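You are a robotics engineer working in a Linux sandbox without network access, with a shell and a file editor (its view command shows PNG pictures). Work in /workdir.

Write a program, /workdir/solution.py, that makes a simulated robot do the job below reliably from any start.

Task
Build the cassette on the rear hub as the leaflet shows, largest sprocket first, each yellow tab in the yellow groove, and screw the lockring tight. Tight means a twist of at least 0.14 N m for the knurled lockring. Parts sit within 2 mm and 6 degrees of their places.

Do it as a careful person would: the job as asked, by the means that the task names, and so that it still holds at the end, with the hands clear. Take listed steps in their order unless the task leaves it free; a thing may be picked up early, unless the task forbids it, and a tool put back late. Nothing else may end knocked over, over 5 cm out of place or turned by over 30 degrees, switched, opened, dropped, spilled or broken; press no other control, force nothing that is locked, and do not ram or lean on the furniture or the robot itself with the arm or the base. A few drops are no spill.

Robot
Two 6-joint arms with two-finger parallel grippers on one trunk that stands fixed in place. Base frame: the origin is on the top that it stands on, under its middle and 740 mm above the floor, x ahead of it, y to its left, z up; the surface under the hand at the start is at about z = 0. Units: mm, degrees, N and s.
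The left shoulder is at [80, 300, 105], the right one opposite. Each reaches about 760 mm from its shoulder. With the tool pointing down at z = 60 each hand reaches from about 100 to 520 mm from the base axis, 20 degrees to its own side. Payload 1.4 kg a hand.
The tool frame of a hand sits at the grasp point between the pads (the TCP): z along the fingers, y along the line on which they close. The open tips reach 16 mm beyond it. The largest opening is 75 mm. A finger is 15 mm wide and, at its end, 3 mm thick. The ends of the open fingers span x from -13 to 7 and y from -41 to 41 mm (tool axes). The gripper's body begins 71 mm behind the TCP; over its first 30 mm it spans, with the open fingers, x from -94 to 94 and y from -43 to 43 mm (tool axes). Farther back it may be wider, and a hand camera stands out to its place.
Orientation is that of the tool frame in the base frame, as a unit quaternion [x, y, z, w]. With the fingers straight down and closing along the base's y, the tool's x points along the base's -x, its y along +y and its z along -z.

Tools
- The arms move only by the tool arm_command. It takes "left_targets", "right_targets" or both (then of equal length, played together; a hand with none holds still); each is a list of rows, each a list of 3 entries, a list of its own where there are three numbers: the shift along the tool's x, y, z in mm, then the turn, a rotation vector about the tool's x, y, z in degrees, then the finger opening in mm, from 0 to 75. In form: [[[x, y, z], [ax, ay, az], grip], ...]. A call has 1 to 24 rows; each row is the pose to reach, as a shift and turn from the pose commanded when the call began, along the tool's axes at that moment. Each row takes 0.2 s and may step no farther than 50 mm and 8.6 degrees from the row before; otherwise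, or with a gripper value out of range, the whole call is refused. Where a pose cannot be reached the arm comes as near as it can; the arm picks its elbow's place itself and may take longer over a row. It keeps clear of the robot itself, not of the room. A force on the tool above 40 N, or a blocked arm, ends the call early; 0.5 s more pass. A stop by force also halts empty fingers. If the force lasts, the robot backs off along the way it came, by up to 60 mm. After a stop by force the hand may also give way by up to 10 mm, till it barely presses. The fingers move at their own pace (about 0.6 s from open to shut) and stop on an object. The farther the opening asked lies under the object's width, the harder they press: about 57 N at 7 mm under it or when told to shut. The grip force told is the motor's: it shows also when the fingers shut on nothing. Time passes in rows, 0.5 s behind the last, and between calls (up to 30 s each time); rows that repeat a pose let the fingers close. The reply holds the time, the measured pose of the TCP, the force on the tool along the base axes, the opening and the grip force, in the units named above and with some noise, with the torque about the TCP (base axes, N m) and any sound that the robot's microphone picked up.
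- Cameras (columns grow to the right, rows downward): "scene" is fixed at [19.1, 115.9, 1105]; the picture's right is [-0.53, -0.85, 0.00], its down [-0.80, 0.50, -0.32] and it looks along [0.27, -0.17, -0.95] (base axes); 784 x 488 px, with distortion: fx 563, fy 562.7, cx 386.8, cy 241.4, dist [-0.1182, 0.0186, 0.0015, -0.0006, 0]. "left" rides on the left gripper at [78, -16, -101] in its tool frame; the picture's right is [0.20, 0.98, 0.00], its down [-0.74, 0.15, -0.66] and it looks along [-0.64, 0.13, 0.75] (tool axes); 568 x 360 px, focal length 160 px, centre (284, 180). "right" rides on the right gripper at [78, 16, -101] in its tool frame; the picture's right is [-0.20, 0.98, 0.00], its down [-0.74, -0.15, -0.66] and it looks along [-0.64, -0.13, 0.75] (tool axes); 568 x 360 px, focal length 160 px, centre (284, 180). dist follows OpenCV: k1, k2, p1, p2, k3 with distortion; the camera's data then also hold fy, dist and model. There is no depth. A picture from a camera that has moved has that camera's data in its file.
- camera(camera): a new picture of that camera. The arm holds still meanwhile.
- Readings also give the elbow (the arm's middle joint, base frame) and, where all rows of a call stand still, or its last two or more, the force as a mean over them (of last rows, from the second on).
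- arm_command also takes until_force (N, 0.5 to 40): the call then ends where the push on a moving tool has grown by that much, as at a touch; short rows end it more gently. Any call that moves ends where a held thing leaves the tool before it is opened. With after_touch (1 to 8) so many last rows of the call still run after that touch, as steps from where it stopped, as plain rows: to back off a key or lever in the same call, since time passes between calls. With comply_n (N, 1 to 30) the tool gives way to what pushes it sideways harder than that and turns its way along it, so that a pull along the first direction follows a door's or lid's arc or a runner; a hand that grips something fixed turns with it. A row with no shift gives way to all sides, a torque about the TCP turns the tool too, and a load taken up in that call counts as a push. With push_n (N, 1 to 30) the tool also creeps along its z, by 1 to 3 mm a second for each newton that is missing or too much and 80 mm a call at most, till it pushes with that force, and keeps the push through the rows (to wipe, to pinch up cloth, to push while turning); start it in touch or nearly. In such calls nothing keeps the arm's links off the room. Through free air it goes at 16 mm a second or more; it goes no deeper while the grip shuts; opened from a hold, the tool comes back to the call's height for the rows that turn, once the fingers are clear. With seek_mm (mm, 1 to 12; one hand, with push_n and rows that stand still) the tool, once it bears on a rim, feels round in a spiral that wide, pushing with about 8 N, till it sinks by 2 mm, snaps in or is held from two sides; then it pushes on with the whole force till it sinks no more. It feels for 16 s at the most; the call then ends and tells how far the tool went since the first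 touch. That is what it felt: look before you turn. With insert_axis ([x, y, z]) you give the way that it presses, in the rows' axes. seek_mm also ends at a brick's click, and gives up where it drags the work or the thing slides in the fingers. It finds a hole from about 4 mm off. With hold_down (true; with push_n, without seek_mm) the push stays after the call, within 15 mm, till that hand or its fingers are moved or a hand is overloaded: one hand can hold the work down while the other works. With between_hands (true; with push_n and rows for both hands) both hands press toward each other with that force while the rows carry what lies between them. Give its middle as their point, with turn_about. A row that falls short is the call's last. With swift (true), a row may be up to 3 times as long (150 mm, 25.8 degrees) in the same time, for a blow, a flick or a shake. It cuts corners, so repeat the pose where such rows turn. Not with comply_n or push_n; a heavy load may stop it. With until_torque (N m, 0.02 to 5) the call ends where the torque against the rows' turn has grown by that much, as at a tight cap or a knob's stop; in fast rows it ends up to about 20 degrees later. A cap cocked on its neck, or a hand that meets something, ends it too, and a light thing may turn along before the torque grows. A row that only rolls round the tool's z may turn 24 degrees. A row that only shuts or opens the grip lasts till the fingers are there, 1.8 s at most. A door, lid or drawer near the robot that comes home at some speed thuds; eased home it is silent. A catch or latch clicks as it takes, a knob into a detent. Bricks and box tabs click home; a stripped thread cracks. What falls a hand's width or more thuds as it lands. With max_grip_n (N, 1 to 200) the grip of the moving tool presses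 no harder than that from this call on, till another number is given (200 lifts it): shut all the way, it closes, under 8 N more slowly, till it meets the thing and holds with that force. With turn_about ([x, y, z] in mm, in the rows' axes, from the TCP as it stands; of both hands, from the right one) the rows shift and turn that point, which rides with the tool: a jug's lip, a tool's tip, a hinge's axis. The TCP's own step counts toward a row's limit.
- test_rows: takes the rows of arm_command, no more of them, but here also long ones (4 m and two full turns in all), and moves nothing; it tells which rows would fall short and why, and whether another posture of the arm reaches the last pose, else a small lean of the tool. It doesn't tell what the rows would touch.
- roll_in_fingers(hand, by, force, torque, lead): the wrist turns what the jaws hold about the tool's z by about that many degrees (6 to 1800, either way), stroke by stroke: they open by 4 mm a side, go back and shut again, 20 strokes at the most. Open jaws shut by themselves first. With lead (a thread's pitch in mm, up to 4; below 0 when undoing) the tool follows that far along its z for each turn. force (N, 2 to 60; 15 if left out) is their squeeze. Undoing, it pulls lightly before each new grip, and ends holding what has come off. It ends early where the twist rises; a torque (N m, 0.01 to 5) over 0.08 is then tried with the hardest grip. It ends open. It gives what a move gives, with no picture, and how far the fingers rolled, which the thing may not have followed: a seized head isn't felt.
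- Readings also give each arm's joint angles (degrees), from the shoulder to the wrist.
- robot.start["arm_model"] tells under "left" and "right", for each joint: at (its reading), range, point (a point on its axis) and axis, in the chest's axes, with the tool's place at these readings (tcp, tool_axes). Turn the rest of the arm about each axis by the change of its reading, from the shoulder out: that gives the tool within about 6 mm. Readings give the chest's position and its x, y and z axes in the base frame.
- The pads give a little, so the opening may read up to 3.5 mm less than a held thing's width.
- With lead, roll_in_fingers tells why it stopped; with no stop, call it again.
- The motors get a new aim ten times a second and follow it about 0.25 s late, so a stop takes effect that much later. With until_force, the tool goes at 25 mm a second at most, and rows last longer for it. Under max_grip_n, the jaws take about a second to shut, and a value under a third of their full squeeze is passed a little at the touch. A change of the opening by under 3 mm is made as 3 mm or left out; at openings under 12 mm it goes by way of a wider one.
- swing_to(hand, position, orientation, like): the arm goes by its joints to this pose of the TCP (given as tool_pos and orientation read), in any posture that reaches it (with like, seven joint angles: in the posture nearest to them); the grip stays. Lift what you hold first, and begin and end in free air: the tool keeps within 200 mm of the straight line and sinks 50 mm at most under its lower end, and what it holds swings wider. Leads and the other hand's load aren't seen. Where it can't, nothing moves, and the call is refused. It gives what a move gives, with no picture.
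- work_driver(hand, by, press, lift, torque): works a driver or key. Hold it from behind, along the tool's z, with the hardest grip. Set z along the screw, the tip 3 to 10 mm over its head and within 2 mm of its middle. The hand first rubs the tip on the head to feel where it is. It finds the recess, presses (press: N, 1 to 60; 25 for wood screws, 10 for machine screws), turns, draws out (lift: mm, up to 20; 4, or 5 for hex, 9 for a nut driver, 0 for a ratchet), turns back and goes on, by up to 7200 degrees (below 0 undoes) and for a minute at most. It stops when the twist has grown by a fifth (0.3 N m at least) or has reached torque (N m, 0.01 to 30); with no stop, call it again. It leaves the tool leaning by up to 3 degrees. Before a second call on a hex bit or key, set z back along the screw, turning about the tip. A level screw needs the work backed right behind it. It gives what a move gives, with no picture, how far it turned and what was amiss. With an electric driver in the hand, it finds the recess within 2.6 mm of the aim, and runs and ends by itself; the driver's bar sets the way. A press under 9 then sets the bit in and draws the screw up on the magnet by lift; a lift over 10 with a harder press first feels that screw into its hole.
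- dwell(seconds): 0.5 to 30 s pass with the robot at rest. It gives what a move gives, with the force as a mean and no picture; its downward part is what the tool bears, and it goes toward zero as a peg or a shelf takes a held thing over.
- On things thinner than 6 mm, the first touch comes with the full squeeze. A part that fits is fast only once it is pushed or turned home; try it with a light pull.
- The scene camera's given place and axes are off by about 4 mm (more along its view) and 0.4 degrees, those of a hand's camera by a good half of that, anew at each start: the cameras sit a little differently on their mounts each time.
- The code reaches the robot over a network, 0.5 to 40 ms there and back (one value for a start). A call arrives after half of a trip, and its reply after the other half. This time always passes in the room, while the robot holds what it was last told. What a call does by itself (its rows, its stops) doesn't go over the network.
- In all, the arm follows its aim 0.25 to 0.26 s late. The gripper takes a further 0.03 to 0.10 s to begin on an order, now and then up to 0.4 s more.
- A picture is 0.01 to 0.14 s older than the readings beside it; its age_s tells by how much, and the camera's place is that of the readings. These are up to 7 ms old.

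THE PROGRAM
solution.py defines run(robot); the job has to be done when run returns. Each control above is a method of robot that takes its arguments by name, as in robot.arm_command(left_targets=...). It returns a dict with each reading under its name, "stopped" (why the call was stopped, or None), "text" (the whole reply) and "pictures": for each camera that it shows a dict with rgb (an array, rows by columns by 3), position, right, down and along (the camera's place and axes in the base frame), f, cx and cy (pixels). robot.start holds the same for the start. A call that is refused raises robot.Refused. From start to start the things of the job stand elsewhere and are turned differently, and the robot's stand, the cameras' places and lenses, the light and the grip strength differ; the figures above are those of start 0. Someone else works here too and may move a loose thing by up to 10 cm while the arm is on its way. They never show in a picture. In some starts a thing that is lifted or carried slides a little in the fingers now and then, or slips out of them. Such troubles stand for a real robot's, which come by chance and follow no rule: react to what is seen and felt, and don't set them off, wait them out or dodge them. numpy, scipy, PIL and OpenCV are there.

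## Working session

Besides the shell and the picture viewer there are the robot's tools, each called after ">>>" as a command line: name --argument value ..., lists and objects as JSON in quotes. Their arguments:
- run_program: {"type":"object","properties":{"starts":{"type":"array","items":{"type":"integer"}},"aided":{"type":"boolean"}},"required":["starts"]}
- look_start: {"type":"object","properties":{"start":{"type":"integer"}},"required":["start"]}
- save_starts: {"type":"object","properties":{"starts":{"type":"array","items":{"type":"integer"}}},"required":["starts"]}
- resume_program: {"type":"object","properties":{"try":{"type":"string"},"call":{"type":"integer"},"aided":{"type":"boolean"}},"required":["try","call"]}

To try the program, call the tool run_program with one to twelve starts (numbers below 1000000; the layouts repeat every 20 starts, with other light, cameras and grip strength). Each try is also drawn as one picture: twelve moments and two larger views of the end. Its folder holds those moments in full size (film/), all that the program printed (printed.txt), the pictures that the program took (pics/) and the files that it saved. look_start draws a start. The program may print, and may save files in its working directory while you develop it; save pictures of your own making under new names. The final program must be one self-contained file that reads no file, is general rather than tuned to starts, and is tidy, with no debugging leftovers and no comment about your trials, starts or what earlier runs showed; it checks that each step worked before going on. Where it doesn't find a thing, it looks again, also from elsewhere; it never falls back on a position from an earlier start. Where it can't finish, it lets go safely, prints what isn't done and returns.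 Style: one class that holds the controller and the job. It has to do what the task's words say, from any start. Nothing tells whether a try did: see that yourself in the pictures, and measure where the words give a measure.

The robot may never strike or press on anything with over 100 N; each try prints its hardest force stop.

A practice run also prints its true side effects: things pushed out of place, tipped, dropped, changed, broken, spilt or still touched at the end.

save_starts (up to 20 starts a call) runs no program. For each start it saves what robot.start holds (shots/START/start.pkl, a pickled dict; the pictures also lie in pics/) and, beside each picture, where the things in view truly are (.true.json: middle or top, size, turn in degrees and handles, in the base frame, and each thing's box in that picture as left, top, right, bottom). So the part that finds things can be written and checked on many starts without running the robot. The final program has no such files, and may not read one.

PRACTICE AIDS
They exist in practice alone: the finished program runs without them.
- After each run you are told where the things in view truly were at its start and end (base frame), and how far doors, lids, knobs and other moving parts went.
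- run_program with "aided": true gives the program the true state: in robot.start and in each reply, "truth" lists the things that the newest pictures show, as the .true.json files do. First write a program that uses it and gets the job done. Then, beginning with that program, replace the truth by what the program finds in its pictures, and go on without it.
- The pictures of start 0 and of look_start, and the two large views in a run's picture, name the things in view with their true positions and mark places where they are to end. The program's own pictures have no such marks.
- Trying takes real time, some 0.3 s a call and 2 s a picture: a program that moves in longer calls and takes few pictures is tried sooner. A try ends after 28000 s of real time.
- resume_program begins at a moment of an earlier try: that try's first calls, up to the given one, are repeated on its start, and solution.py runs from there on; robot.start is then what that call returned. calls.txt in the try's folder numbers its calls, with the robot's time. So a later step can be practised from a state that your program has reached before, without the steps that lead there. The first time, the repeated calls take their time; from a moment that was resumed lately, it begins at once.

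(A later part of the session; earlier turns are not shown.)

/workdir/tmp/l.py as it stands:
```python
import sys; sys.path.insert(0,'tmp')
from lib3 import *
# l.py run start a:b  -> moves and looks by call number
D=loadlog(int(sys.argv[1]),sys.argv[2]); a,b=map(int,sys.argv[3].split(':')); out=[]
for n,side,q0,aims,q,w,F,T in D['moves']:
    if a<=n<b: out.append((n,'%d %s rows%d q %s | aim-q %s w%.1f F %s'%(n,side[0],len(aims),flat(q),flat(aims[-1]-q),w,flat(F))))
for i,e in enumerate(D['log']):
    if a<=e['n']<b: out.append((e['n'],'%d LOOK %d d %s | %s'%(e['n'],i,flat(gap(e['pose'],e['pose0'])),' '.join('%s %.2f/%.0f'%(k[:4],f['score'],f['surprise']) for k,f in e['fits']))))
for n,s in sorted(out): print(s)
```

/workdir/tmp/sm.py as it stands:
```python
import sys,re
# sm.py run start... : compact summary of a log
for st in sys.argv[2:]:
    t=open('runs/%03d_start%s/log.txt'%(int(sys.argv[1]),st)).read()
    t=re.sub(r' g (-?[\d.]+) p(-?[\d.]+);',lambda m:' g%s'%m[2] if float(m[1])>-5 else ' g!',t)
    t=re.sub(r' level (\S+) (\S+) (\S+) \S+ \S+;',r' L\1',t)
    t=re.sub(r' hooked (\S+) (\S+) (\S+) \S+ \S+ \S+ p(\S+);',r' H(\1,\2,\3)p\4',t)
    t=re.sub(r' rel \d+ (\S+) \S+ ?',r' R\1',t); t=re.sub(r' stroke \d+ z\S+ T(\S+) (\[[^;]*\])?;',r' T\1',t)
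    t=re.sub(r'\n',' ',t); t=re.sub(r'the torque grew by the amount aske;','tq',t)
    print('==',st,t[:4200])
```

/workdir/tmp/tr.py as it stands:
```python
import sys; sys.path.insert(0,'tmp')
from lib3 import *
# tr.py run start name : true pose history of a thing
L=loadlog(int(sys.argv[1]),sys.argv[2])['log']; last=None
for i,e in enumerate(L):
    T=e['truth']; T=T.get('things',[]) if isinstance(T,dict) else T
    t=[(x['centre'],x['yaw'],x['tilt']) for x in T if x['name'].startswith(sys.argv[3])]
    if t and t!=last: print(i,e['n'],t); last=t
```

```bash
cd /workdir && python tmp/sm.py 56 126 129 131 133 137 138 | sed 's/ resync[^;]*;/ rs/g; s/ STOP [0-9]* tq/ tq/g'
```

```text
== 126 #31 28 l24,20; g1.8Trouble: it has slid in the fingers.  spotted 14 424.4 235.4 16.9 y-82 t0 [('425.0 234.0 17.0', -82.0, 0)];#54 28 l24,20; g1.8 L-0.5 H(-0.5,-0.3,0.4)p1.5 R0.85 #84 sp r14,40; g2.7 H(0.4,-0.2,-7.4)p2.8 R0.99 #120 26 r14,-60; g2.2 L-0.7 L-1.2 H(-1.2,-0.2,2.2)p2.2 L-0.7 L-2.1 H(-2.1,-0.3,2.3)p2.2 L-0.7 L-8.0 H(-8.0,-0.5,3.5)p2.1 L-0.9 L-8.1 H(-8.1,-0.4,3.3)p2.1Trouble: its teeth did not mesh.  spotted 49 428.7 -396.4 16.9 y256 t0 [('428.0 -398.0 17.0', -104.0, 0)];#210 26 r14,-20; g1.9 L-0.2 H(-0.2,0.1,1.1)p1.7 R0.78 #242 sp r14,40; g2.4 H(0.2,-0.2,-8.7)p2.3 R0.99 #272 24 l24,20; g1.8 L0.2 H(0.2,0.1,0.2)p1.6 R0.75 #310 sp r14,40; g2.4 H(0.1,-0.3,-6.2)p2.5 R0.98 #338 22 r14,-60; g2.2 L-0.6 L-1.2 H(-1.2,-0.1,1.8)p2.2 L-0.5 H(-0.5,-0.1,1.4)p2.3 R0.72 #389 sp r20,10; g2.6 H(0.2,-0.1,-5.6)p2.7 R0.95 #417 20 l24,20; g1.7 L0.2 H(0.2,0.0,0.6)p1.8 R0.76 #452 sp r14,40; g2.4 H(-0.0,0.0,-4.2)p2.4 R0.96 #481 18 r14,-60; g2.1 L-0.8 L-7.3 H(-7.3,1.2,1.6)p2.3 L-1.1 L-6.9 H(-6.9,1.5,1.6)p2.2 L-1.2 L-7.7 H(-7.7,0.0,3.2)p2.4 L-1.2 L-7.5 H(-7.5,1.4,2.6)p2.5Trouble: its teeth did not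 mesh.  spotted 135 296.5 -413.6 16.9 y-78 t0 [('294.0 -415.0 17.0', -79.0, 0)];#563 18 r14,60; g2.0 L-0.3 H(-0.3,0.3,1.0)p2.0 R0.74 #596 sp r14,-10; g2.2 H(0.2,-0.0,-4.5)p2.2 R0.97 #629 16 r18,60; g-0.3 g2.0 L1.0 L-0.2 H(-0.4,-0.1,-9.4)p2.4 R0.71 #688 sp r14,-40; g2.5 H(-0.7,0.0,-5.0)p2.4 R0.85 #717 14 r14,20; g2.3 L-0.5 H(-0.4,0.4,-4.5)p2.6 R0.65 #748 12 r14,20; g-0.7 g-0.1 L0.8 L-0.8 H(-1.0,0.1,-3.3)p0.2 R0.73 #798 lo r14,-30; g-0.3 R0.97TRUE [] want 149.8  strokes 84 14; T0.23 T0.19 T0.22 tq rs T0.45The cassette is built and the lockring is tight. 
== 129 #46 28 l16,20; g2.3 L-0.5 H(-0.5,-0.1,1.0)p2.0 R0.95 #89 sp l16,-10; g2.4 H(0.2,0.3,-10.5)p2.4 R0.99 #118 26 r14,-20; g1.2 L-0.1 H(-0.1,0.1,0.9)p1.6 R0.69 #155 sp l16,-40; g2.8 H(0.7,0.2,-9.0)p3.0 R0.99 #185 24 l16,20; g1.9 L0.0 H(0.0,0.0,0.5)p1.4 R0.78 #217 sp l16,-40; g2.5 H(-0.1,0.1,-5.7)p2.8 R0.98 #250 22 r14,-20; g1.7 L-0.2 H(-0.2,0.5,0.5)p1.7 R0.69 #298 sp r20,10; g2.3 H(-0.2,0.1,-10.8)p2.4 R1.00 #330 20 l16,20; g1.7 L0.0 H(0.0,-0.6,0.8)p1.6 R0.76 #364 sp r14,40; g2.6 H(-0.9,-0.1,-6.3)p3.3 R0.97 #396 18 r14,60; g2.1 L-1.2 L-6.9 H(-6.9,-1.8,2.2)p2.6 L-1.0 L-6.3 H(-6.3,-3.8,2.3)p2.6 L-0.8 L-5.7 H(-5.7,-0.8,2.6)p2.7 L-1.0 L-5.4 H(-5.4,-3.8,2.9)p2.8Trouble: its teeth did not mesh.  spotted 110 290.9 -362.3 16.9 y-79 t0 [('296.0 -363.0 17.0', -78.0, 0)];#482 18 r14,-20; g1.8 L-0.2 H(-0.2,0.3,0.8)p2.0 R0.62  other 0.47 0.3 0.2 -12.1 -0.7 -1.2 0.6;#512 sp r14,30; g2.3 H(-0.1,-0.3,-7.6)p2.5 R0.96 #541 16 l16,-20; g1.7 L1.8 L-0.2 H(-0.1,-0.4,-9.2)p2.5 R0.59  other 0.56 1.9 -0.4 -3.9 4.6 2.6 -0.4;#578 sp r14,-20; g2.4 H(0.1,0.1,-3.5)p2.7 R0.89 #608 14 r14,30; g2.1 L-0.5 H(0.0,0.4,-2.7)p2.7 R0.53  other 0.43 1.0 0.3 -3.1 -0.9 -1.0 1.2;#639 12 l16,-20; g0.5 L0.6 L-1.2 H(-3.0,-3.7,-0.8)p0.7 L0.2 H(-1.0,-0.3,-2.8)p1.0 R0.82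 #699 lo r18,-20; g-0.2 R0.91TRUE [] want 149.8  strokes 84 14; T0.15 T0.14 T0.20 T0.18 T0.18 tq rs T0.43The cassette is built and the lockring is tight. 
== 131 #46 28 l16,20; g1.2 L0.7 L-7.1 H(-7.1,-4.0,3.0)p1.1 L-0.4 H(-0.4,-0.2,0.4)p1.1 R0.86 #98 sp l14,-10; g2.4 H(0.1,0.2,-7.0)p2.6 R0.98 #124 26 r14,-20; g3.3 g1.8 L-0.0 H(-0.0,0.3,1.1)p2.2 R0.76 #181 sp l14,-40; g3.0 H(-0.3,0.1,-6.2)p3.3 R0.98 #212 24 l16,20; g1.1 g1.8 STOP 249 the held thing left the tool; the ;Trouble: it slipped out of the fingers.  rs spotted 59 433.4 131.2 16.9 y-85 t0 [('439.0 141.0 17.0', -84.0, 0)];#253 24 l16,20; g2.0 L0.1 H(0.1,-0.2,0.3)p1.5 R0.77 #292 sp l14,-40; g2.3 H(-0.1,-0.0,-11.1)p2.4 R1.00 #318 22 r14,-20; g2.5 g2.2 L-0.0 H(-0.0,0.1,0.8)p2.3 R0.73 #385 sp r20,10; g2.9 H(-0.5,-0.0,-5.9)p3.1 R0.98 #421 20 l16,20; g1.8 L1.3 L-6.9 H(-6.9,-2.7,3.5)p1.7 L1.5 L-6.8 H(-6.8,-2.8,3.0)p1.6 L-0.1 H(-0.1,-0.2,0.3)p1.6 R0.75 #483 sp r14,40; g2.9 H(0.1,-0.0,-5.0)p3.0 R0.99 #510 18 r14,60; g1.6 STOP 523 the held thing left the tool; the ;Trouble: it slipped out of the fingers.  rs spotted 122 281.7 -367.2 16.9 y-80 t0 [('299.0 -361.0 17.0', -78.0, 0)];#527 18 r14,-20; g1.6 L-0.1 H(-0.1,0.1,0.3)p1.7 R0.69 #565 sp r14,20; g2.0 H(-0.1,-0.4,-4.6)p2.2 R0.98 #593 16 l16,-20; g2.4 L0.3 H(0.0,-0.2,-3.4)p2.7 R0.69 #626 sp r14,-20; g1.9 H(-0.3,-0.0,-5.0)p2.1 R0.87 #660 14 r14,30; g2.3 L-0.4 H(-0.3,0.2,-2.2)p2.9 R0.65 #689 12 l16,-20; g1.2 L-8.6 H(-4.0,-1.3,-0.3)p1.7 L-1.3 H(-1.0,-0.4,-1.6)p1.9 R0.76 #750 lo r10,-40; g0.3 R1.00TRUE [] want 149.8  strokes 84 14; T0.24 T0.19 T0.36 T0.43The cassette is built and the lockring is tight. 
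== 133 #30 28 r24,-60; g3.5 g1.4 L1.7 L-1.8 H(-1.8,0.1,1.6)p0.9 L2.2 L2.0 L-1.1 H(-1.1,0.2,1.6)p0.8 L2.2 L2.1 L-0.9 H(-0.9,0.3,1.5)p1.0 R0.84 #116 sp r14,40; g2.6 H(0.2,0.0,-6.5)p2.7 R1.00 #146 26 r14,-60; g1.5 L1.3 L-0.5 H(-0.5,-0.0,2.0)p1.4 R0.83 #188 sp r14,40; g2.0 H(0.1,-0.1,-5.5)p2.3 R0.96 #218 24 r14,-20; g1.4 L-0.1 H(-0.1,0.4,1.4)p1.1 R0.87 #247 sp r14,40; g2.7 H(-0.2,-0.0,-4.6)p3.0 R1.00 #275 22 r14,60; g1.6 L-0.6 H(-0.6,-0.2,1.7)p1.0 R0.81 #305 sp r20,10; g1.9 H(-0.4,-0.0,-4.7)p2.3 R1.00 #332 20 r14,-20; g1.6 L0.0 H(0.0,0.2,1.7)p1.6 R0.82 #364 sp r14,-30; g2.4 H(0.0,0.1,-3.8)p2.4 R1.00 #392 18 r14,20; g2.3 L-0.9 L-5.8 H(-5.8,0.7,2.9)p2.4 L-1.3 L-6.5 H(-6.5,0.6,3.4)p2.4 L-0.8 L-6.5 H(-6.5,1.1,2.9)p2.4 L-1.0 L-6.1 H(-6.1,-2.0,3.3)p2.6Trouble: its teeth did not mesh.  spotted 120 256.5 -514.1 16.9 y-79 t0 [('249.0 -512.0 17.0', -78.0, 0)];#474 18 r14,60; g2.1 L-0.9 L-6.0 H(-6.0,-1.3,2.1)p1.9 L-1.5 L-4.6 H(-4.6,-1.7,2.2)p1.7 L-1.1 L-7.7 H(-7.7,0.8,3.3)p1.8 L-1.4 L-7.0 H(-7.0,-0.5,3.0)p1.7Trouble: its teeth did not mesh.  spotted 139 255.3 -515.2 16.9 y-78 t0 [('247.0 -512.0 17.0', -78.0, 0)];#558 18 r14,-60; g1.4 L-0.6 L-7.1 H(-7.1,1.0,1.5)p1.2 L0.6 L-5.5 H(-5.5,-0.0,1.2)p1.2 L-3.5 H(-3.5,-0.6,2.1)p1.4 L-0.8 L-4.8 H(-4.8,0.8,2.0)p1.1Trouble: its teeth did not mesh.  spotted 157 254.0 -516.4 16.9 y-78 t0 [('246.0 -514.0 17.0', -77.0, 0)];#639 18 r14,20; g1.5 L-0.3 H(-0.3,0.6,1.6)p1.6 R0.86 #671 sp r14,-60; g-0.2 H(-0.2,0.2,-6.7)p-0.0 R1.00 #699 16 r14,30; g2.8 L1.4 L-0.6 H(0.3,0.1,-7.1)p3.1 R0.78 #734 sp r14,10; g2.2 H(-1.4,0.2,-3.9)p2.4 R0.91 #762 14 r14,20; g2.6 L1.1 L1.1 L-0.3 H(-0.4,0.2,-3.4)p3.1 R0.79 #796 12 r14,20; g-1.2 g-0.9 g-1.4Trouble: the grip was not good. #832 12 r14,30; g0.1 g0.7 g0.9Trouble: the grip was not good. #869 12 r14,10; g0.1 L0.4 L-7.8 H(-7.5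,0.1,-0.4)p0.4 L0.3 H(-1.0,-0.2,-2.1)p0.7 R0.79 #917 lo r14,-40; g-0.6 R0.91TRUE [] want 149.8  strokes 84 14; T0.38 T0.22 tq rs T0.23 tq T0.47The cassette is built and the lockring is tight.  rs
== 137 #46 28 l14,20; g1.9 L-0.5 H(-0.5,-0.2,1.0)p1.7 R0.97 #88 sp l14,-10; g2.2 H(0.9,0.2,-6.9)p5.2 R0.96 #123 26 r14,-20; g1.6 L-0.1 H(-0.1,0.2,0.5)p1.5 R0.75 #155 sp l14,-40; g2.0 H(-0.1,0.1,-7.5)p2.1 R0.98 #190 24 l14,20; g2.2 L-0.2 H(-0.2,-0.1,1.1)p1.9 R0.72 #230 sp l14,-40; g2.6 H(0.1,-0.0,-2.9)p2.7 R0.97 #260 22 r14,-20; g1.7 L-0.1 H(-0.1,0.4,1.2)p1.9 R0.75 #296 sp r20,10; g2.7 H(-0.9,-0.1,-7.7)p3.4 R0.98 #322 20 l14,20; g1.9 L0.3 H(0.3,-0.4,0.5)p1.8 R0.73 #365 sp r14,40; g2.6 H(-0.5,-0.2,-3.7)p3.0 R0.96 #395 18 r14,60; g2.1 L-0.6 H(-0.6,0.5,1.4)p2.1 R0.74 #427 sp r14,20; g2.2 H(-0.8,-0.0,-7.9)p2.3 R0.97 #455 16 l14,-20; g2.3 L1.6 L-0.3 H(0.1,-0.1,-9.0)p3.0 R0.47  other 0.40 0.2 -0.2 -8.0 0.6 -0.9 -0.3;#489 sp r14,-20; g2.0 H(-0.6,0.1,-4.8)p2.3 R0.87 #515 14 r14,30; g2.2 L-2.0 H(-3.7,1.4,-0.4)p2.5 L-1.4 H(-0.2,0.6,-3.8)p2.5 R0.61  other 0.50 1.2 0.5 -1.6 -3.6 1.4 1.0;#562 12 l14,-20; g0.7 L1.4 L-5.7 H(-5.4,-4.4,-0.0)p1.1 L0.8 L-0.1 H(-0.2,-0.1,-2.3)p1.6 R0.72 #622 lo r14,-20; g-0.1 R0.95TRUE [] want 149.8  strokes 84 14; T0.21 T0.14 T0.23 T0.22 T0.19 T0.23 tq rs T0.45The cassette is built and the lockring is tight. 
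== 138 #34 28 l14,20; g2.1 L-0.6 L-6.8 H(-6.8,-2.4,2.9)p1.8 L-0.8 L-8.3 H(-8.3,-1.2,3.7)p1.7 L-1.0 L-7.6 H(-7.6,-1.5,3.5)p2.0 L-1.2 L-7.8 H(-7.8,-0.5,2.7)p2.0Trouble: its teeth did not mesh.  spotted 27 375.4 288.7 16.9 y-81 t0 [('378.0 282.0 17.0', -82.0, 0)];#124 28 l14,20; g2.2 STOP 140 the held thing left the tool; the ;Trouble: it slipped out of the fingers.  rs spotted 32 382.4 291.2 16.9 y-80 t0 [('384.0 284.0 17.0', -82.0, 0)];#144 28 l14,-100; g1.7 L-0.4 H(-0.4,0.2,0.7)p1.4 R0.84 #176 sp l14,0; g2.7 H(-0.3,-0.4,-5.0)p3.1 R1.00 #210 26 r14,-20; g1.6 L0.0 H(0.0,0.0,0.6)p1.8 R0.79 #242 sp l14,-40; g2.4 H(0.0,0.2,-4.4)p2.5 R0.98 #270 24 l14,20; g2.3 g2.0 L-0.3 H(-0.3,-0.1,1.1)p2.0 R0.79 #317 sp l14,-40; g2.1 H(-0.2,0.3,-8.9)p2.1 R1.00 #348 22 r14,-20; g1.3 STOP 363 the held thing left the tool; the ;Trouble: it slipped out of the fingers.  rs spotted 89 401.9 -202.2 16.9 y-74 t0 [('393.0 -208.0 17.0', -75.0, 0)];#368 22 r16,-60; g2.1 STOP 386 the held thing left the tool; the ;Trouble: it slipped out of the fingers.  rs spotted 94 405.2 -204.1 16.9 y-74 t0 [('396.0 -210.0 17.0', -75.0, 0)];#390 22 r14,60; g1.8 L0.9 L-0.4 H(-0.4,0.2,0.5)p1.1  SHORT 421 arm can: row 1 (row 1: the arm can't take that pose from this posture; short by 0.0 mm and 3.0 degrees)  R0.81 #425 sp r20,10; rs g2.1 H(-0.4,0.3,-6.7)p2.1 R0.98 #455 20 l14,20; g1.5 L0.1 L0.1 H(0.1,-0.6,0.6)p1.8  SHORT 484 rm can: row 1 (row 1: the arm can't take that pose from this posture; short by 0.0 mm and 3.0 degrees)  R0.83  rs#488 sp r14,40; g2.4 H(0.3,-0.1,-8.5)p2.5 R1.00 #516 18 r14,60; g1.7 L0.1 H(0.1,0.2,0.2)p1.8 R0.78 #558 sp r14,10; g1.7 H(-0.3,0.1,-6.9)p2.0 R0.99 #592 16 l14,-20; g2.3 L1.8 L-0.1 H(-0.0,-0.3,-9.3)p2.6 R0.59  other 0.51 2.7 -0.4 -3.2 4.2 0.8 -1.1;#630 sp r10,-30; g2.7 H(-1.2,0.2,-4.9)p3.0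 R0.91 #660 14 r14,30; g2.3 L0.8 L-0.9 H(-0.6,0.4,-5.2)p2.9 R0.63  other 0.52 1.1 0.5 -1.4 -0.9 4.5 0.1;#695 12 l14,-20; g4.6 g0.5 L0.7 L-0.8 H(-0.9,-0.0,-3.5)p0.5 R0.73 #753 lo r14,-60; g-0.3 R0.95TRUE [] want 149.8  strokes 84 14; T0.36 T0.23 T0.16 tq rs T0.46The cassette is built and the lockring is tight. 
```

View /workdir/runs/056_start133/film.png

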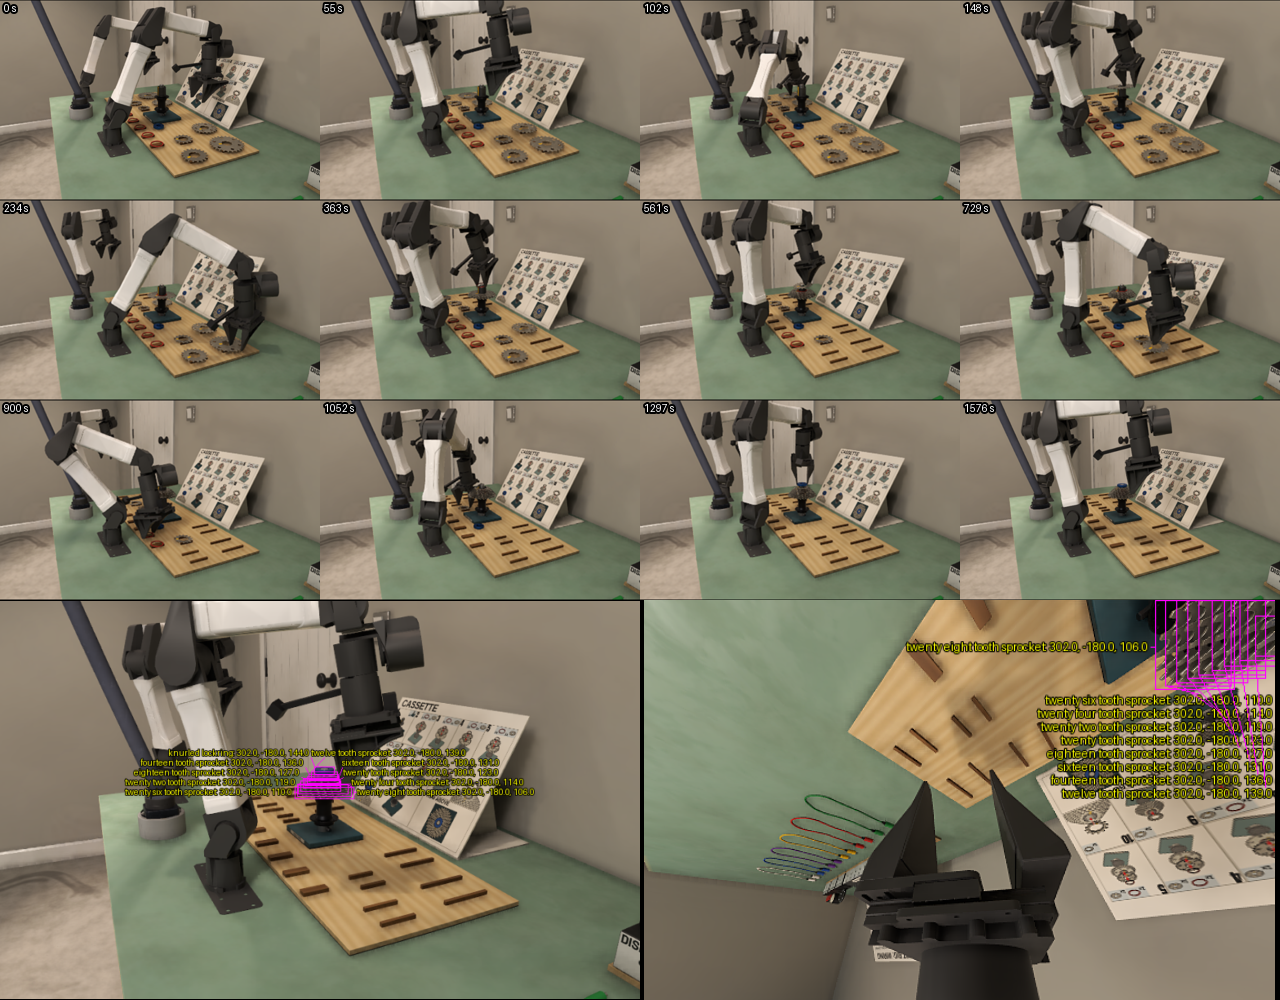

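```bash
cd /workdir && python tmp/l.py 56 124 593:700 | cut -c1-170; grep -o "#593.*#696" runs/056_start124/log.txt | head -5; python tmp/tr.py 56 124 knurled | tail -22 | head -16
```

```text
594 l rows19 q -34.0 -7.8 93.4 86.4 88.0 0.1 | aim-q 0.1 0.1 -0.4 0.3 0.6 0.1 w60.5 F -0.4 -0.6 -0.7
595 r rows18 q 46.6 -8.2 119.9 59.0 104.9 68.7 | aim-q 0.1 0.2 0.8 -0.5 0.3 0.2 w51.5 F -0.2 0.4 0.9
596 LOOK 149 d -47.2 24.3 14.0 4.8 -2.0 11.6 | lock 1.00/17 28-t 0.76/28
597 r rows7 q 33.6 -4.9 129.4 50.9 106.4 66.8 | aim-q -0.2 0.3 0.6 -0.4 0.3 0.3 w51.5 F -0.9 0.3 1.6
598 LOOK 150 d -4.2 -0.5 -2.1 0.1 0.9 1.3 | lock 0.99/10
599 r rows2 q 33.3 -4.8 129.6 50.3 106.4 67.1 | aim-q -0.3 0.7 1.4 -1.8 1.0 1.3 w51.2 F -1.8 0.5 7.0
600 LOOK 151 d 0.2 -0.2 -0.4 0.1 0.2 0.2 | lock 0.98/4
601 r rows3 q 33.6 -4.7 129.5 50.6 106.5 67.8 | aim-q 0.1 1.4 0.4 -1.5 1.3 1.1 w51.2 F -2.4 -1.8 4.7
602 r rows3 q 33.7 -4.4 129.3 50.9 106.6 68.7 | aim-q -0.2 1.5 0.5 -1.9 1.6 0.7 w51.2 F -3.0 -1.8 6.5
603 r rows3 q 33.3 -4.2 129.1 51.0 106.4 68.4 | aim-q 0.3 1.6 0.5 -2.0 2.0 0.8 w51.2 F -3.3 -0.8 8.9
604 r rows3 q 33.3 -3.9 128.9 51.3 106.4 68.4 | aim-q -0.0 1.8 0.6 -2.3 2.2 1.2 w51.2 F -2.4 -1.9 8.2
605 r rows3 q 33.3 -3.3 128.3 51.8 106.4 68.6 | aim-q -0.1 1.6 0.8 -2.7 2.1 1.1 w51.2 F -2.7 -1.4 8.5
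606 r rows3 q 33.4 -4.5 129.3 50.9 106.6 68.5 | aim-q -0.2 0.3 1.6 -2.8 2.0 0.3 w51.2 F -2.0 0.9 7.4
607 r rows3 q 33.2 -4.3 129.3 50.8 106.4 68.3 | aim-q 0.1 2.2 0.4 -2.2 2.2 1.3 w51.2 F -4.6 -0.4 8.9
608 r rows3 q 33.2 -4.2 129.2 51.0 106.4 68.5 | aim-q -0.0 2.2 0.6 -2.4 2.2 1.1 w51.2 F -3.6 -1.0 8.8
609 r rows3 q 33.2 -3.7 128.7 51.4 106.4 68.4 | aim-q -0.1 1.9 0.9 -2.7 2.2 0.8 w51.2 F -2.3 0.3 9.2
610 r rows3 q 33.3 -4.9 129.7 50.5 106.5 68.5 | aim-q -0.2 0.7 1.4 -2.6 2.0 0.6 w51.2 F -2.4 0.9 6.9
611 r rows3 q 33.3 -4.6 129.5 50.7 106.5 68.5 | aim-q -0.1 2.0 0.7 -2.5 2.1 0.7 w51.2 F -4.0 -0.3 8.8
612 r rows3 q 33.3 -4.1 129.0 51.1 106.4 68.4 | aim-q -0.0 1.8 1.0 -2.8 2.2 0.8 w51.2 F -3.4 -1.1 9.1
613 r rows3 q 33.3 -3.2 128.2 52.0 106.5 68.6 | aim-q -0.1 1.5 1.3 -3.2 2.1 1.1 w51.2 F -2.4 0.1 9.9
614 r rows3 q 33.3 -4.6 129.5 50.8 106.5 68.6 | aim-q -0.1 0.5 1.7 -2.9 2.2 0.2 w51.2 F -2.0 2.2 8.0
615 r rows6 q 33.4 -4.8 129.8 49.5 106.6 68.6 | aim-q -0.2 0.7 1.4 -1.6 2.0 0.1 w37.8 F -0.1 1.5 8.2
616 LOOK 152 d 0.0 -1.1 -0.8 -0.2 0.5 0.0 | lock 0.96/5
617 r rows4 q 33.2 -5.1 129.9 50.8 107.2 68.3 | aim-q -0.0 1.0 1.3 -2.9 1.4 0.5 w51.5 F -2.8 -0.2 7.6
618 LOOK 153 d 1.4 0.7 -1.1 -0.3 0.0 -0.7 | lock 1.00/10
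619 r rows3 q 34.8 -6.4 129.4 49.5 108.8 66.6 | aim-q 0.5 -0.6 0.1 -0.8 0.5 -0.0 w51.5 F 0.1 0.3 0.1
620 LOOK 154 d 0.6 -1.6 -1.1 -0.4 0.1 0.2 | lock 1.00/7
621 r rows3 q 35.1 -7.5 132.2 46.5 108.2 67.1 | aim-q 0.4 0.4 0.9 -0.5 -0.7 0.6 w51.5 F 1.2 -0.3 2.8
622 LOOK 155 d 0.2 -0.1 -0.9 -0.2 0.0 -0.1 | lock 0.99/2
623 r rows3 q 35.1 -7.7 132.3 46.5 107.9 67.1 | aim-q 0.1 0.1 0.6 1.0 -1.3 -0.2 w51.5 F 0.9 -0.1 1.9
624 r rows3 q 35.0 -7.7 132.3 46.7 107.7 67.0 | aim-q 0.2 0.0 0.7 1.4 -1.4 -0.2 w51.5 F 1.0 0.6 0.9
625 r rows3 q 35.0 -7.7 132.3 46.7 107.6 67.0 | aim-q 0.1 0.7 0.6 1.6 -1.5 -0.3 w51.5 F 1.7 -0.1 1.6
626 r rows3 q 34.9 -7.8 132.4 46.7 107.3 67.0 | aim-q 0.2 0.1 0.5 1.6 -1.2 -0.3 w51.5 F 1.5 0.8 1.9
627 r rows1 q 34.9 -7.8 132.5 46.5 107.6 67.0 | aim-q 0.1 0.7 0.5 0.3 -0.3 0.2 w51.5 F -0.9 -0.8 1.9
628 r rows3 q 34.9 -7.9 132.5 46.7 107.2 66.8 | aim-q 0.1 -0.0 0.6 1.5 -1.2 -0.3 w51.5 F 0.7 0.2 1.1
629 r rows1 q 34.8 -7.8 132.5 46.6 107.5 66.9 | aim-q 0.2 0.6 0.7 0.2 -0.3 0.1 w51.5 F 0.4 0.1 2.7
630 r rows6 q 34.9 -7.8 132.5 46.5 107.6 67.0 | aim-q 0.1 0.6 0.7 0.3 -0.4 0.0 w37.1 F 0.3 0.9 2.7
631 LOOK 156 d 0.0 -0.0 -0.4 -0.0 0.1 -0.0 | lock 1.00/2
632 r rows4 q 34.8 -7.9 132.5 47.1 107.7 66.8 | aim-q 0.2 0.7 0.6 -0.3 -0.5 0.2 w50.9 F -0.1 -0.8 2.7
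633 LOOK 157 d 0.2 -0.2 -0.6 -0.2 -0.1 -0.1 | lock 0.99/2
634 r rows3 q 35.4 -9.0 131.6 50.5 106.1 67.8 | aim-q 0.3 -0.3 -0.5 0.1 -0.3 0.2 w50.9 F 0.4 -0.4 -0.7
635 LOOK 158 d -0.3 0.2 0.2 0.6 -0.3 0.8 | lock 1.00/15
636 r rows3 q 34.7 -8.3 132.8 48.0 107.4 67.1 | aim-q -0.1 0.8 1.3 -1.9 1.0 0.2 w50.9 F -1.5 0.2 6.6
637 LOOK 159 d 1.0 1.2 -0.0 0.1 -0.1 -0.3 | lock 1.00/5
638 r rows3 q 34.6 -8.5 132.8 46.7 106.0 67.4 | aim-q 0.2 -0.4 0.5 -0.5 -0.0 0.6 w50.9 F 0.2 0.1 1.3
639 r rows3 q 34.6 -8.6 132.8 48.5 107.5 67.6 | aim-q 0.1 -0.4 0.5 0.1 0.6 0.1 w50.9 F 0.3 0.6 -0.2
640 r rows3 q 34.8 -8.7 132.8 46.9 106.6 67.6 | aim-q -0.1 -0.3 0.5 -0.5 -0.6 0.2 w50.9 F 0.1 -0.4 0.9
641 r rows3 q 34.6 -8.4 132.8 48.0 107.3 67.4 | aim-q 0.3 0.1 0.5 0.4 0.6 0.0 w50.9 F 0.8 0.9 1.6
642 r rows3 q 34.8 -8.5 132.8 47.3 106.8 68.1 | aim-q -0.1 -0.5 0.5 -0.8 -0.7 0.0 w50.9 F 1.3 0.6 -0.6
643 r rows3 q 34.8 -8.7 132.9 47.9 107.5 67.7 | aim-q 0.1 -0.3 0.4 0.4 0.3 -0.2 w50.9 F 1.7 0.4 -0.6
644 r rows3 q 34.9 -8.8 132.9 47.1 106.5 67.5 | aim-q -0.0 -0.3 0.5 -0.6 -0.4 -0.1 w50.9 F 0.2 1.1 0.4
645 r rows1 q 34.8 -8.8 133.0 47.0 106.4 67.6 | aim-q 0.1 0.2 0.5 -0.0 0.0 0.1 w50.9 F -1.3 -0.3 -0.6
646 r rows3 q 34.6 -8.8 133.0 47.9 106.9 67.4 | aim-q 0.3 -0.4 0.4 0.3 0.7 -0.1 w50.9 F 0.5 0.4 -0.4
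647 r rows1 q 34.8 -8.6 132.9 48.0 106.9 67.5 | aim-q -0.1 0.1 0.6 -0.3 0.0 0.0 w50.9 F -0.7 -0.9 0.2
648 r rows3 q 34.7 -8.8 133.1 47.3 106.9 67.3 | aim-q 0.2 -0.4 0.4 -0.8 -0.0 0.3 w50.9 F -0.1 1.8 0.5
649 r rows1 q 34.8 -8.8 133.1 47.3 107.0 67.4 | aim-q 0.0 0.3 0.4 -0.2 -0.1 0.0 w50.9 F 0.0 -0.1 -0.1
650 r rows3 q 35.2 -8.9 133.1 47.4 107.1 67.8 | aim-q 0.1 -0.5 0.5 -0.3 -0.1 0.3 w50.9 F 1.4 0.0 -0.5
651 r rows1 q 35.1 -8.9 133.4 47.2 107.0 67.7 | aim-q 0.1 0.2 0.3 0.0 0.1 0.2 w50.9 F -0.7 -0.9 1.4
652 r rows6 q 35.2 -8.9 133.3 47.2 107.1 67.8 | aim-q 0.0 0.2 0.3 0.1 0.0 0.2 w37.4 F -0.2 0.0 1.1
653 LOOK 160 d 0.4 0.2 -0.2 0.0 -0.1 -0.1 | lock 1.00/2
654 r rows4 q 34.9 -10.0 131.0 51.5 107.0 67.6 | aim-q 0.3 -0.5 -0.5 0.1 0.2 0.3 w37.4 F -0.1 -0.2 -1.0
655 r rows14 q 34.5 -11.2 129.0 53.5 106.3 66.9 | aim-q -0.0 0.5 0.7 -0.8 0.2 0.3 w37.4 F 0.3 0.3 0.3
656 LOOK 161 d 0.0 0.0 0.0 0.0 0.0 -0.0 | held 1.00/0 slid 1.00/0
657 r rows7 q 33.4 -9.5 133.9 46.6 104.9 66.3 | aim-q -0.1 0.8 1.0 -1.4 -0.3 0.1 w37.4 F -0.9 0.5 4.8
658 r rows4 q 33.4 -9.5 134.1 46.5 105.0 66.2 | aim-q -0.0 0.8 0.8 -1.3 -0.3 0.2 w50.6 F -0.8 -0.6 4.7
659 r rows7 q 33.4 -12.9 125.8 58.3 105.0 66.0 | aim-q 0.1 -0.2 -0.7 0.4 -0.0 0.4 w50.6 F -1.0 0.1 -0.6
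660 r rows4 q 33.3 -12.9 125.7 58.3 105.1 66.2 | aim-q 0.1 -0.2 -0.6 0.4 -0.1 0.2 w74.6 F 0.0 0.2 -1.1
661 r rows22 q 42.7 -8.1 94.1 86.5 93.7 -0.4 | aim-q 0.4 -0.3 0.5 -0.1 -0.4 -0.3 w74.6 F 0.7 0.7 0.2
662 LOOK 162 d 2.4 -21.6 -2.3 -5.5 3.4 7.6 | 28-t 0.51/19 12-t 0.00/0 12-t 0.39/5 28-t 0.51/19 lock 1.00/0
664 r rows14 q 34.0 -17.1 125.4 51.8 95.6 15.3 | aim-q 0.1 0.4 0.7 -0.6 0.3 0.4 w51.5 F -0.2 0.3 0.7
665 LOOK 163 d -2.2 5.8 4.0 0.5 -0.5 -0.5 | lock 1.00/4
666 r rows5 q 33.4 -13.7 134.0 42.2 93.8 8.3 | aim-q 0.0 0.4 0.6 -0.5 -0.2 -0.0 w51.5 F 0.2 1.3 0.8
667 LOOK 164 d -0.1 0.1 0.3 0.0 0.0 -0.2 | lock 1.00/1
668 r rows3 q 33.8 -13.1 135.9 39.6 94.2 8.6 | aim-q 0.4 0.4 0.8 -0.8 0.3 0.2 w51.5 F 0.5 0.5 0.2
669 LOOK 165 d 0.0 0.0 0.3 -0.0 -0.0 -0.1 | lock 1.00/1
670 r rows3 q 34.0 -12.5 136.0 39.3 94.1 8.5 | aim-q 0.4 0.2 -0.1 -0.7 0.1 0.2 w51.5 F 0.7 -1.1 0.2
671 r rows3 q 34.1 -13.0 136.1 38.8 94.2 8.2 | aim-q 0.2 -0.4 -0.1 -0.3 -0.0 0.1 w51.5 F 0.5 1.1 -0.5
672 r rows1 q 34.1 -12.9 136.1 39.0 94.3 8.4 | aim-q 0.2 -0.1 0.1 -0.3 -0.1 -0.0 w51.5 F -0.6 -0.5 -0.4
673 r rows6 q 34.0 -12.9 136.1 38.9 94.1 8.3 | aim-q 0.3 -0.1 0.1 -0.3 0.1 0.1 w37.4 F 0.5 0.9 -0.1
674 LOOK 166 d 0.0 -0.1 -0.0 -0.0 -0.0 -0.0 | lock 0.99/0
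675 r rows4 q 33.9 -13.9 133.2 43.1 94.1 8.3 | aim-q 0.4 -0.7 -0.4 -0.0 0.0 0.2 w37.4 F 0.6 1.7 0.2
676 r rows15 q 36.8 17.3 66.4 76.3 92.9 4.2 | aim-q 0.3 -0.5 0.8 -0.8 -0.2 -0.0 w37.4 F 2.1 0.5 1.7
677 r rows3 q 36.4 17.4 67.0 75.6 93.0 4.2 | aim-q -0.1 -0.8 1.5 -1.4 0.4 -0.0 w37.4 F 1.0 0.4 -0.2
678 LOOK 167 d 0.0 0.0 0.0 -0.0 0.0 0.0 | held 1.00/0 slid 1.00/0 12-t 0.42/6 hub 0.44/14 14-t 0.39/12 28-t 0.48/11 hub 0.44/14 14-t 0.39/12 28-t 0.48/11 12-t 0.42/6 14-t
679 LOOK 168 d 0.0 0.0 0.0 -0.0 0.0 0.0 | held 1.00/0 slid 1.00/0 12-t 0.40/5 hub 0.42/14 14-t 0.36/6 28-t 0.44/8 hub 0.42/14 14-t 0.36/6 28-t 0.44/8 12-t 0.40/5 14-t 0.3
680 r rows13 q 32.9 -12.6 127.5 42.1 92.4 1.0 | aim-q 0.1 0.3 0.8 -0.7 -0.2 -0.1 w37.4 F 0.5 -0.5 0.6
681 LOOK 169 d 0.0 0.0 0.0 -0.0 0.0 0.0 | held 1.00/0 slid 1.00/0
682 r rows8 q 33.2 -10.5 132.6 35.2 92.3 1.0 | aim-q 0.7 0.8 0.4 -0.6 0.5 0.3 w37.4 F -0.4 -0.3 0.6
683 r rows4 q 33.4 -10.1 132.6 35.2 92.6 1.1 | aim-q 0.4 0.4 0.4 -0.6 0.3 0.2 w50.6 F 0.2 0.6 1.0
684 r rows20 q 33.4 -10.9 93.6 74.8 92.5 0.8 | aim-q 0.4 0.5 -0.6 0.4 0.3 0.4 w50.6 F -1.5 -0.8 -1.0
685 r rows4 q 33.7 -10.7 93.5 74.8 92.8 0.9 | aim-q 0.1 0.3 -0.5 0.4 0.0 0.3 w74.9 F -0.3 -0.7 -2.0
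686 r rows8 q 22.4 14.2 67.9 85.9 93.2 4.3 | aim-q 0.0 0.6 -0.5 0.5 0.7 0.6 w74.9 F -1.2 -1.3 -1.7
687 LOOK 170 d 0.0 0.0 0.0 -0.0 -0.0 0.0 | 
688 r rows16 q -44.3 -4.8 88.8 86.4 93.8 4.7 | aim-q -0.4 0.1 -0.2 0.1 0.2 -0.0 w74.9 F -0.3 1.0 -0.8
689 l rows4 q -34.0 -7.6 92.8 86.5 88.4 0.1 | aim-q 0.1 -0.1 0.2 0.2 0.2 0.2 w74.6 F -0.3 -0.9 -0.5
690 l rows16 q 33.8 11.0 74.2 85.0 88.3 1.1 | aim-q 0.3 0.6 -0.4 0.4 -0.2 -0.4 w74.6 F -1.4 0.5 -0.8
691 LOOK 171 d 0.0 0.0 0.0 -0.0 0.0 0.0 | hub 0.58/0
692 l rows16 q -33.3 -8.2 94.3 86.3 88.6 0.4 | aim-q -0.2 0.4 -0.7 0.2 0.3 -0.2 w74.6 F 0.0 -0.8 -1.3
693 r rows4 q -44.4 -4.7 88.7 86.4 93.7 4.6 | aim-q -0.3 0.1 -0.0 0.1 0.3 0.0 w74.9 F -1.0 1.0 -1.2
694 r rows19 q 41.5 -3.6 87.8 84.9 93.3 4.9 | aim-q 0.3 0.5 -0.6 0.3 -0.3 -0.4 w74.9 F -0.1 0.0 -1.4
695 LOOK 172 d 41.3 -12.0 -3.1 3.2 -2.2 -17.9 | 12-t 0.57/4 28-t 0.34/8 hub -0.04/9 28-t 0.45/5 hub 0.98/17 12-t 0.26/4 hub 0.98/17 12-t 0.26/4 28-t 0.77/2 lock 1.00/0
697 r rows13 q 34.9 -4.6 116.5 52.7 98.5 23.0 | aim-q -0.1 0.4 0.8 -0.8 0.3 0.1 w50.9 F 0.1 -0.2 1.1
698 LOOK 173 d 3.0 6.7 1.5 -0.1 -0.1 -0.5 | lock 1.00/6 28-t 0.82/1
699 r rows5 q 33.9 -4.1 126.1 42.2 98.0 21.1 | aim-q -0.2 0.2 0.9 -0.8 -0.3 -0.2 w50.9 F -0.4 0.2 1.5
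```

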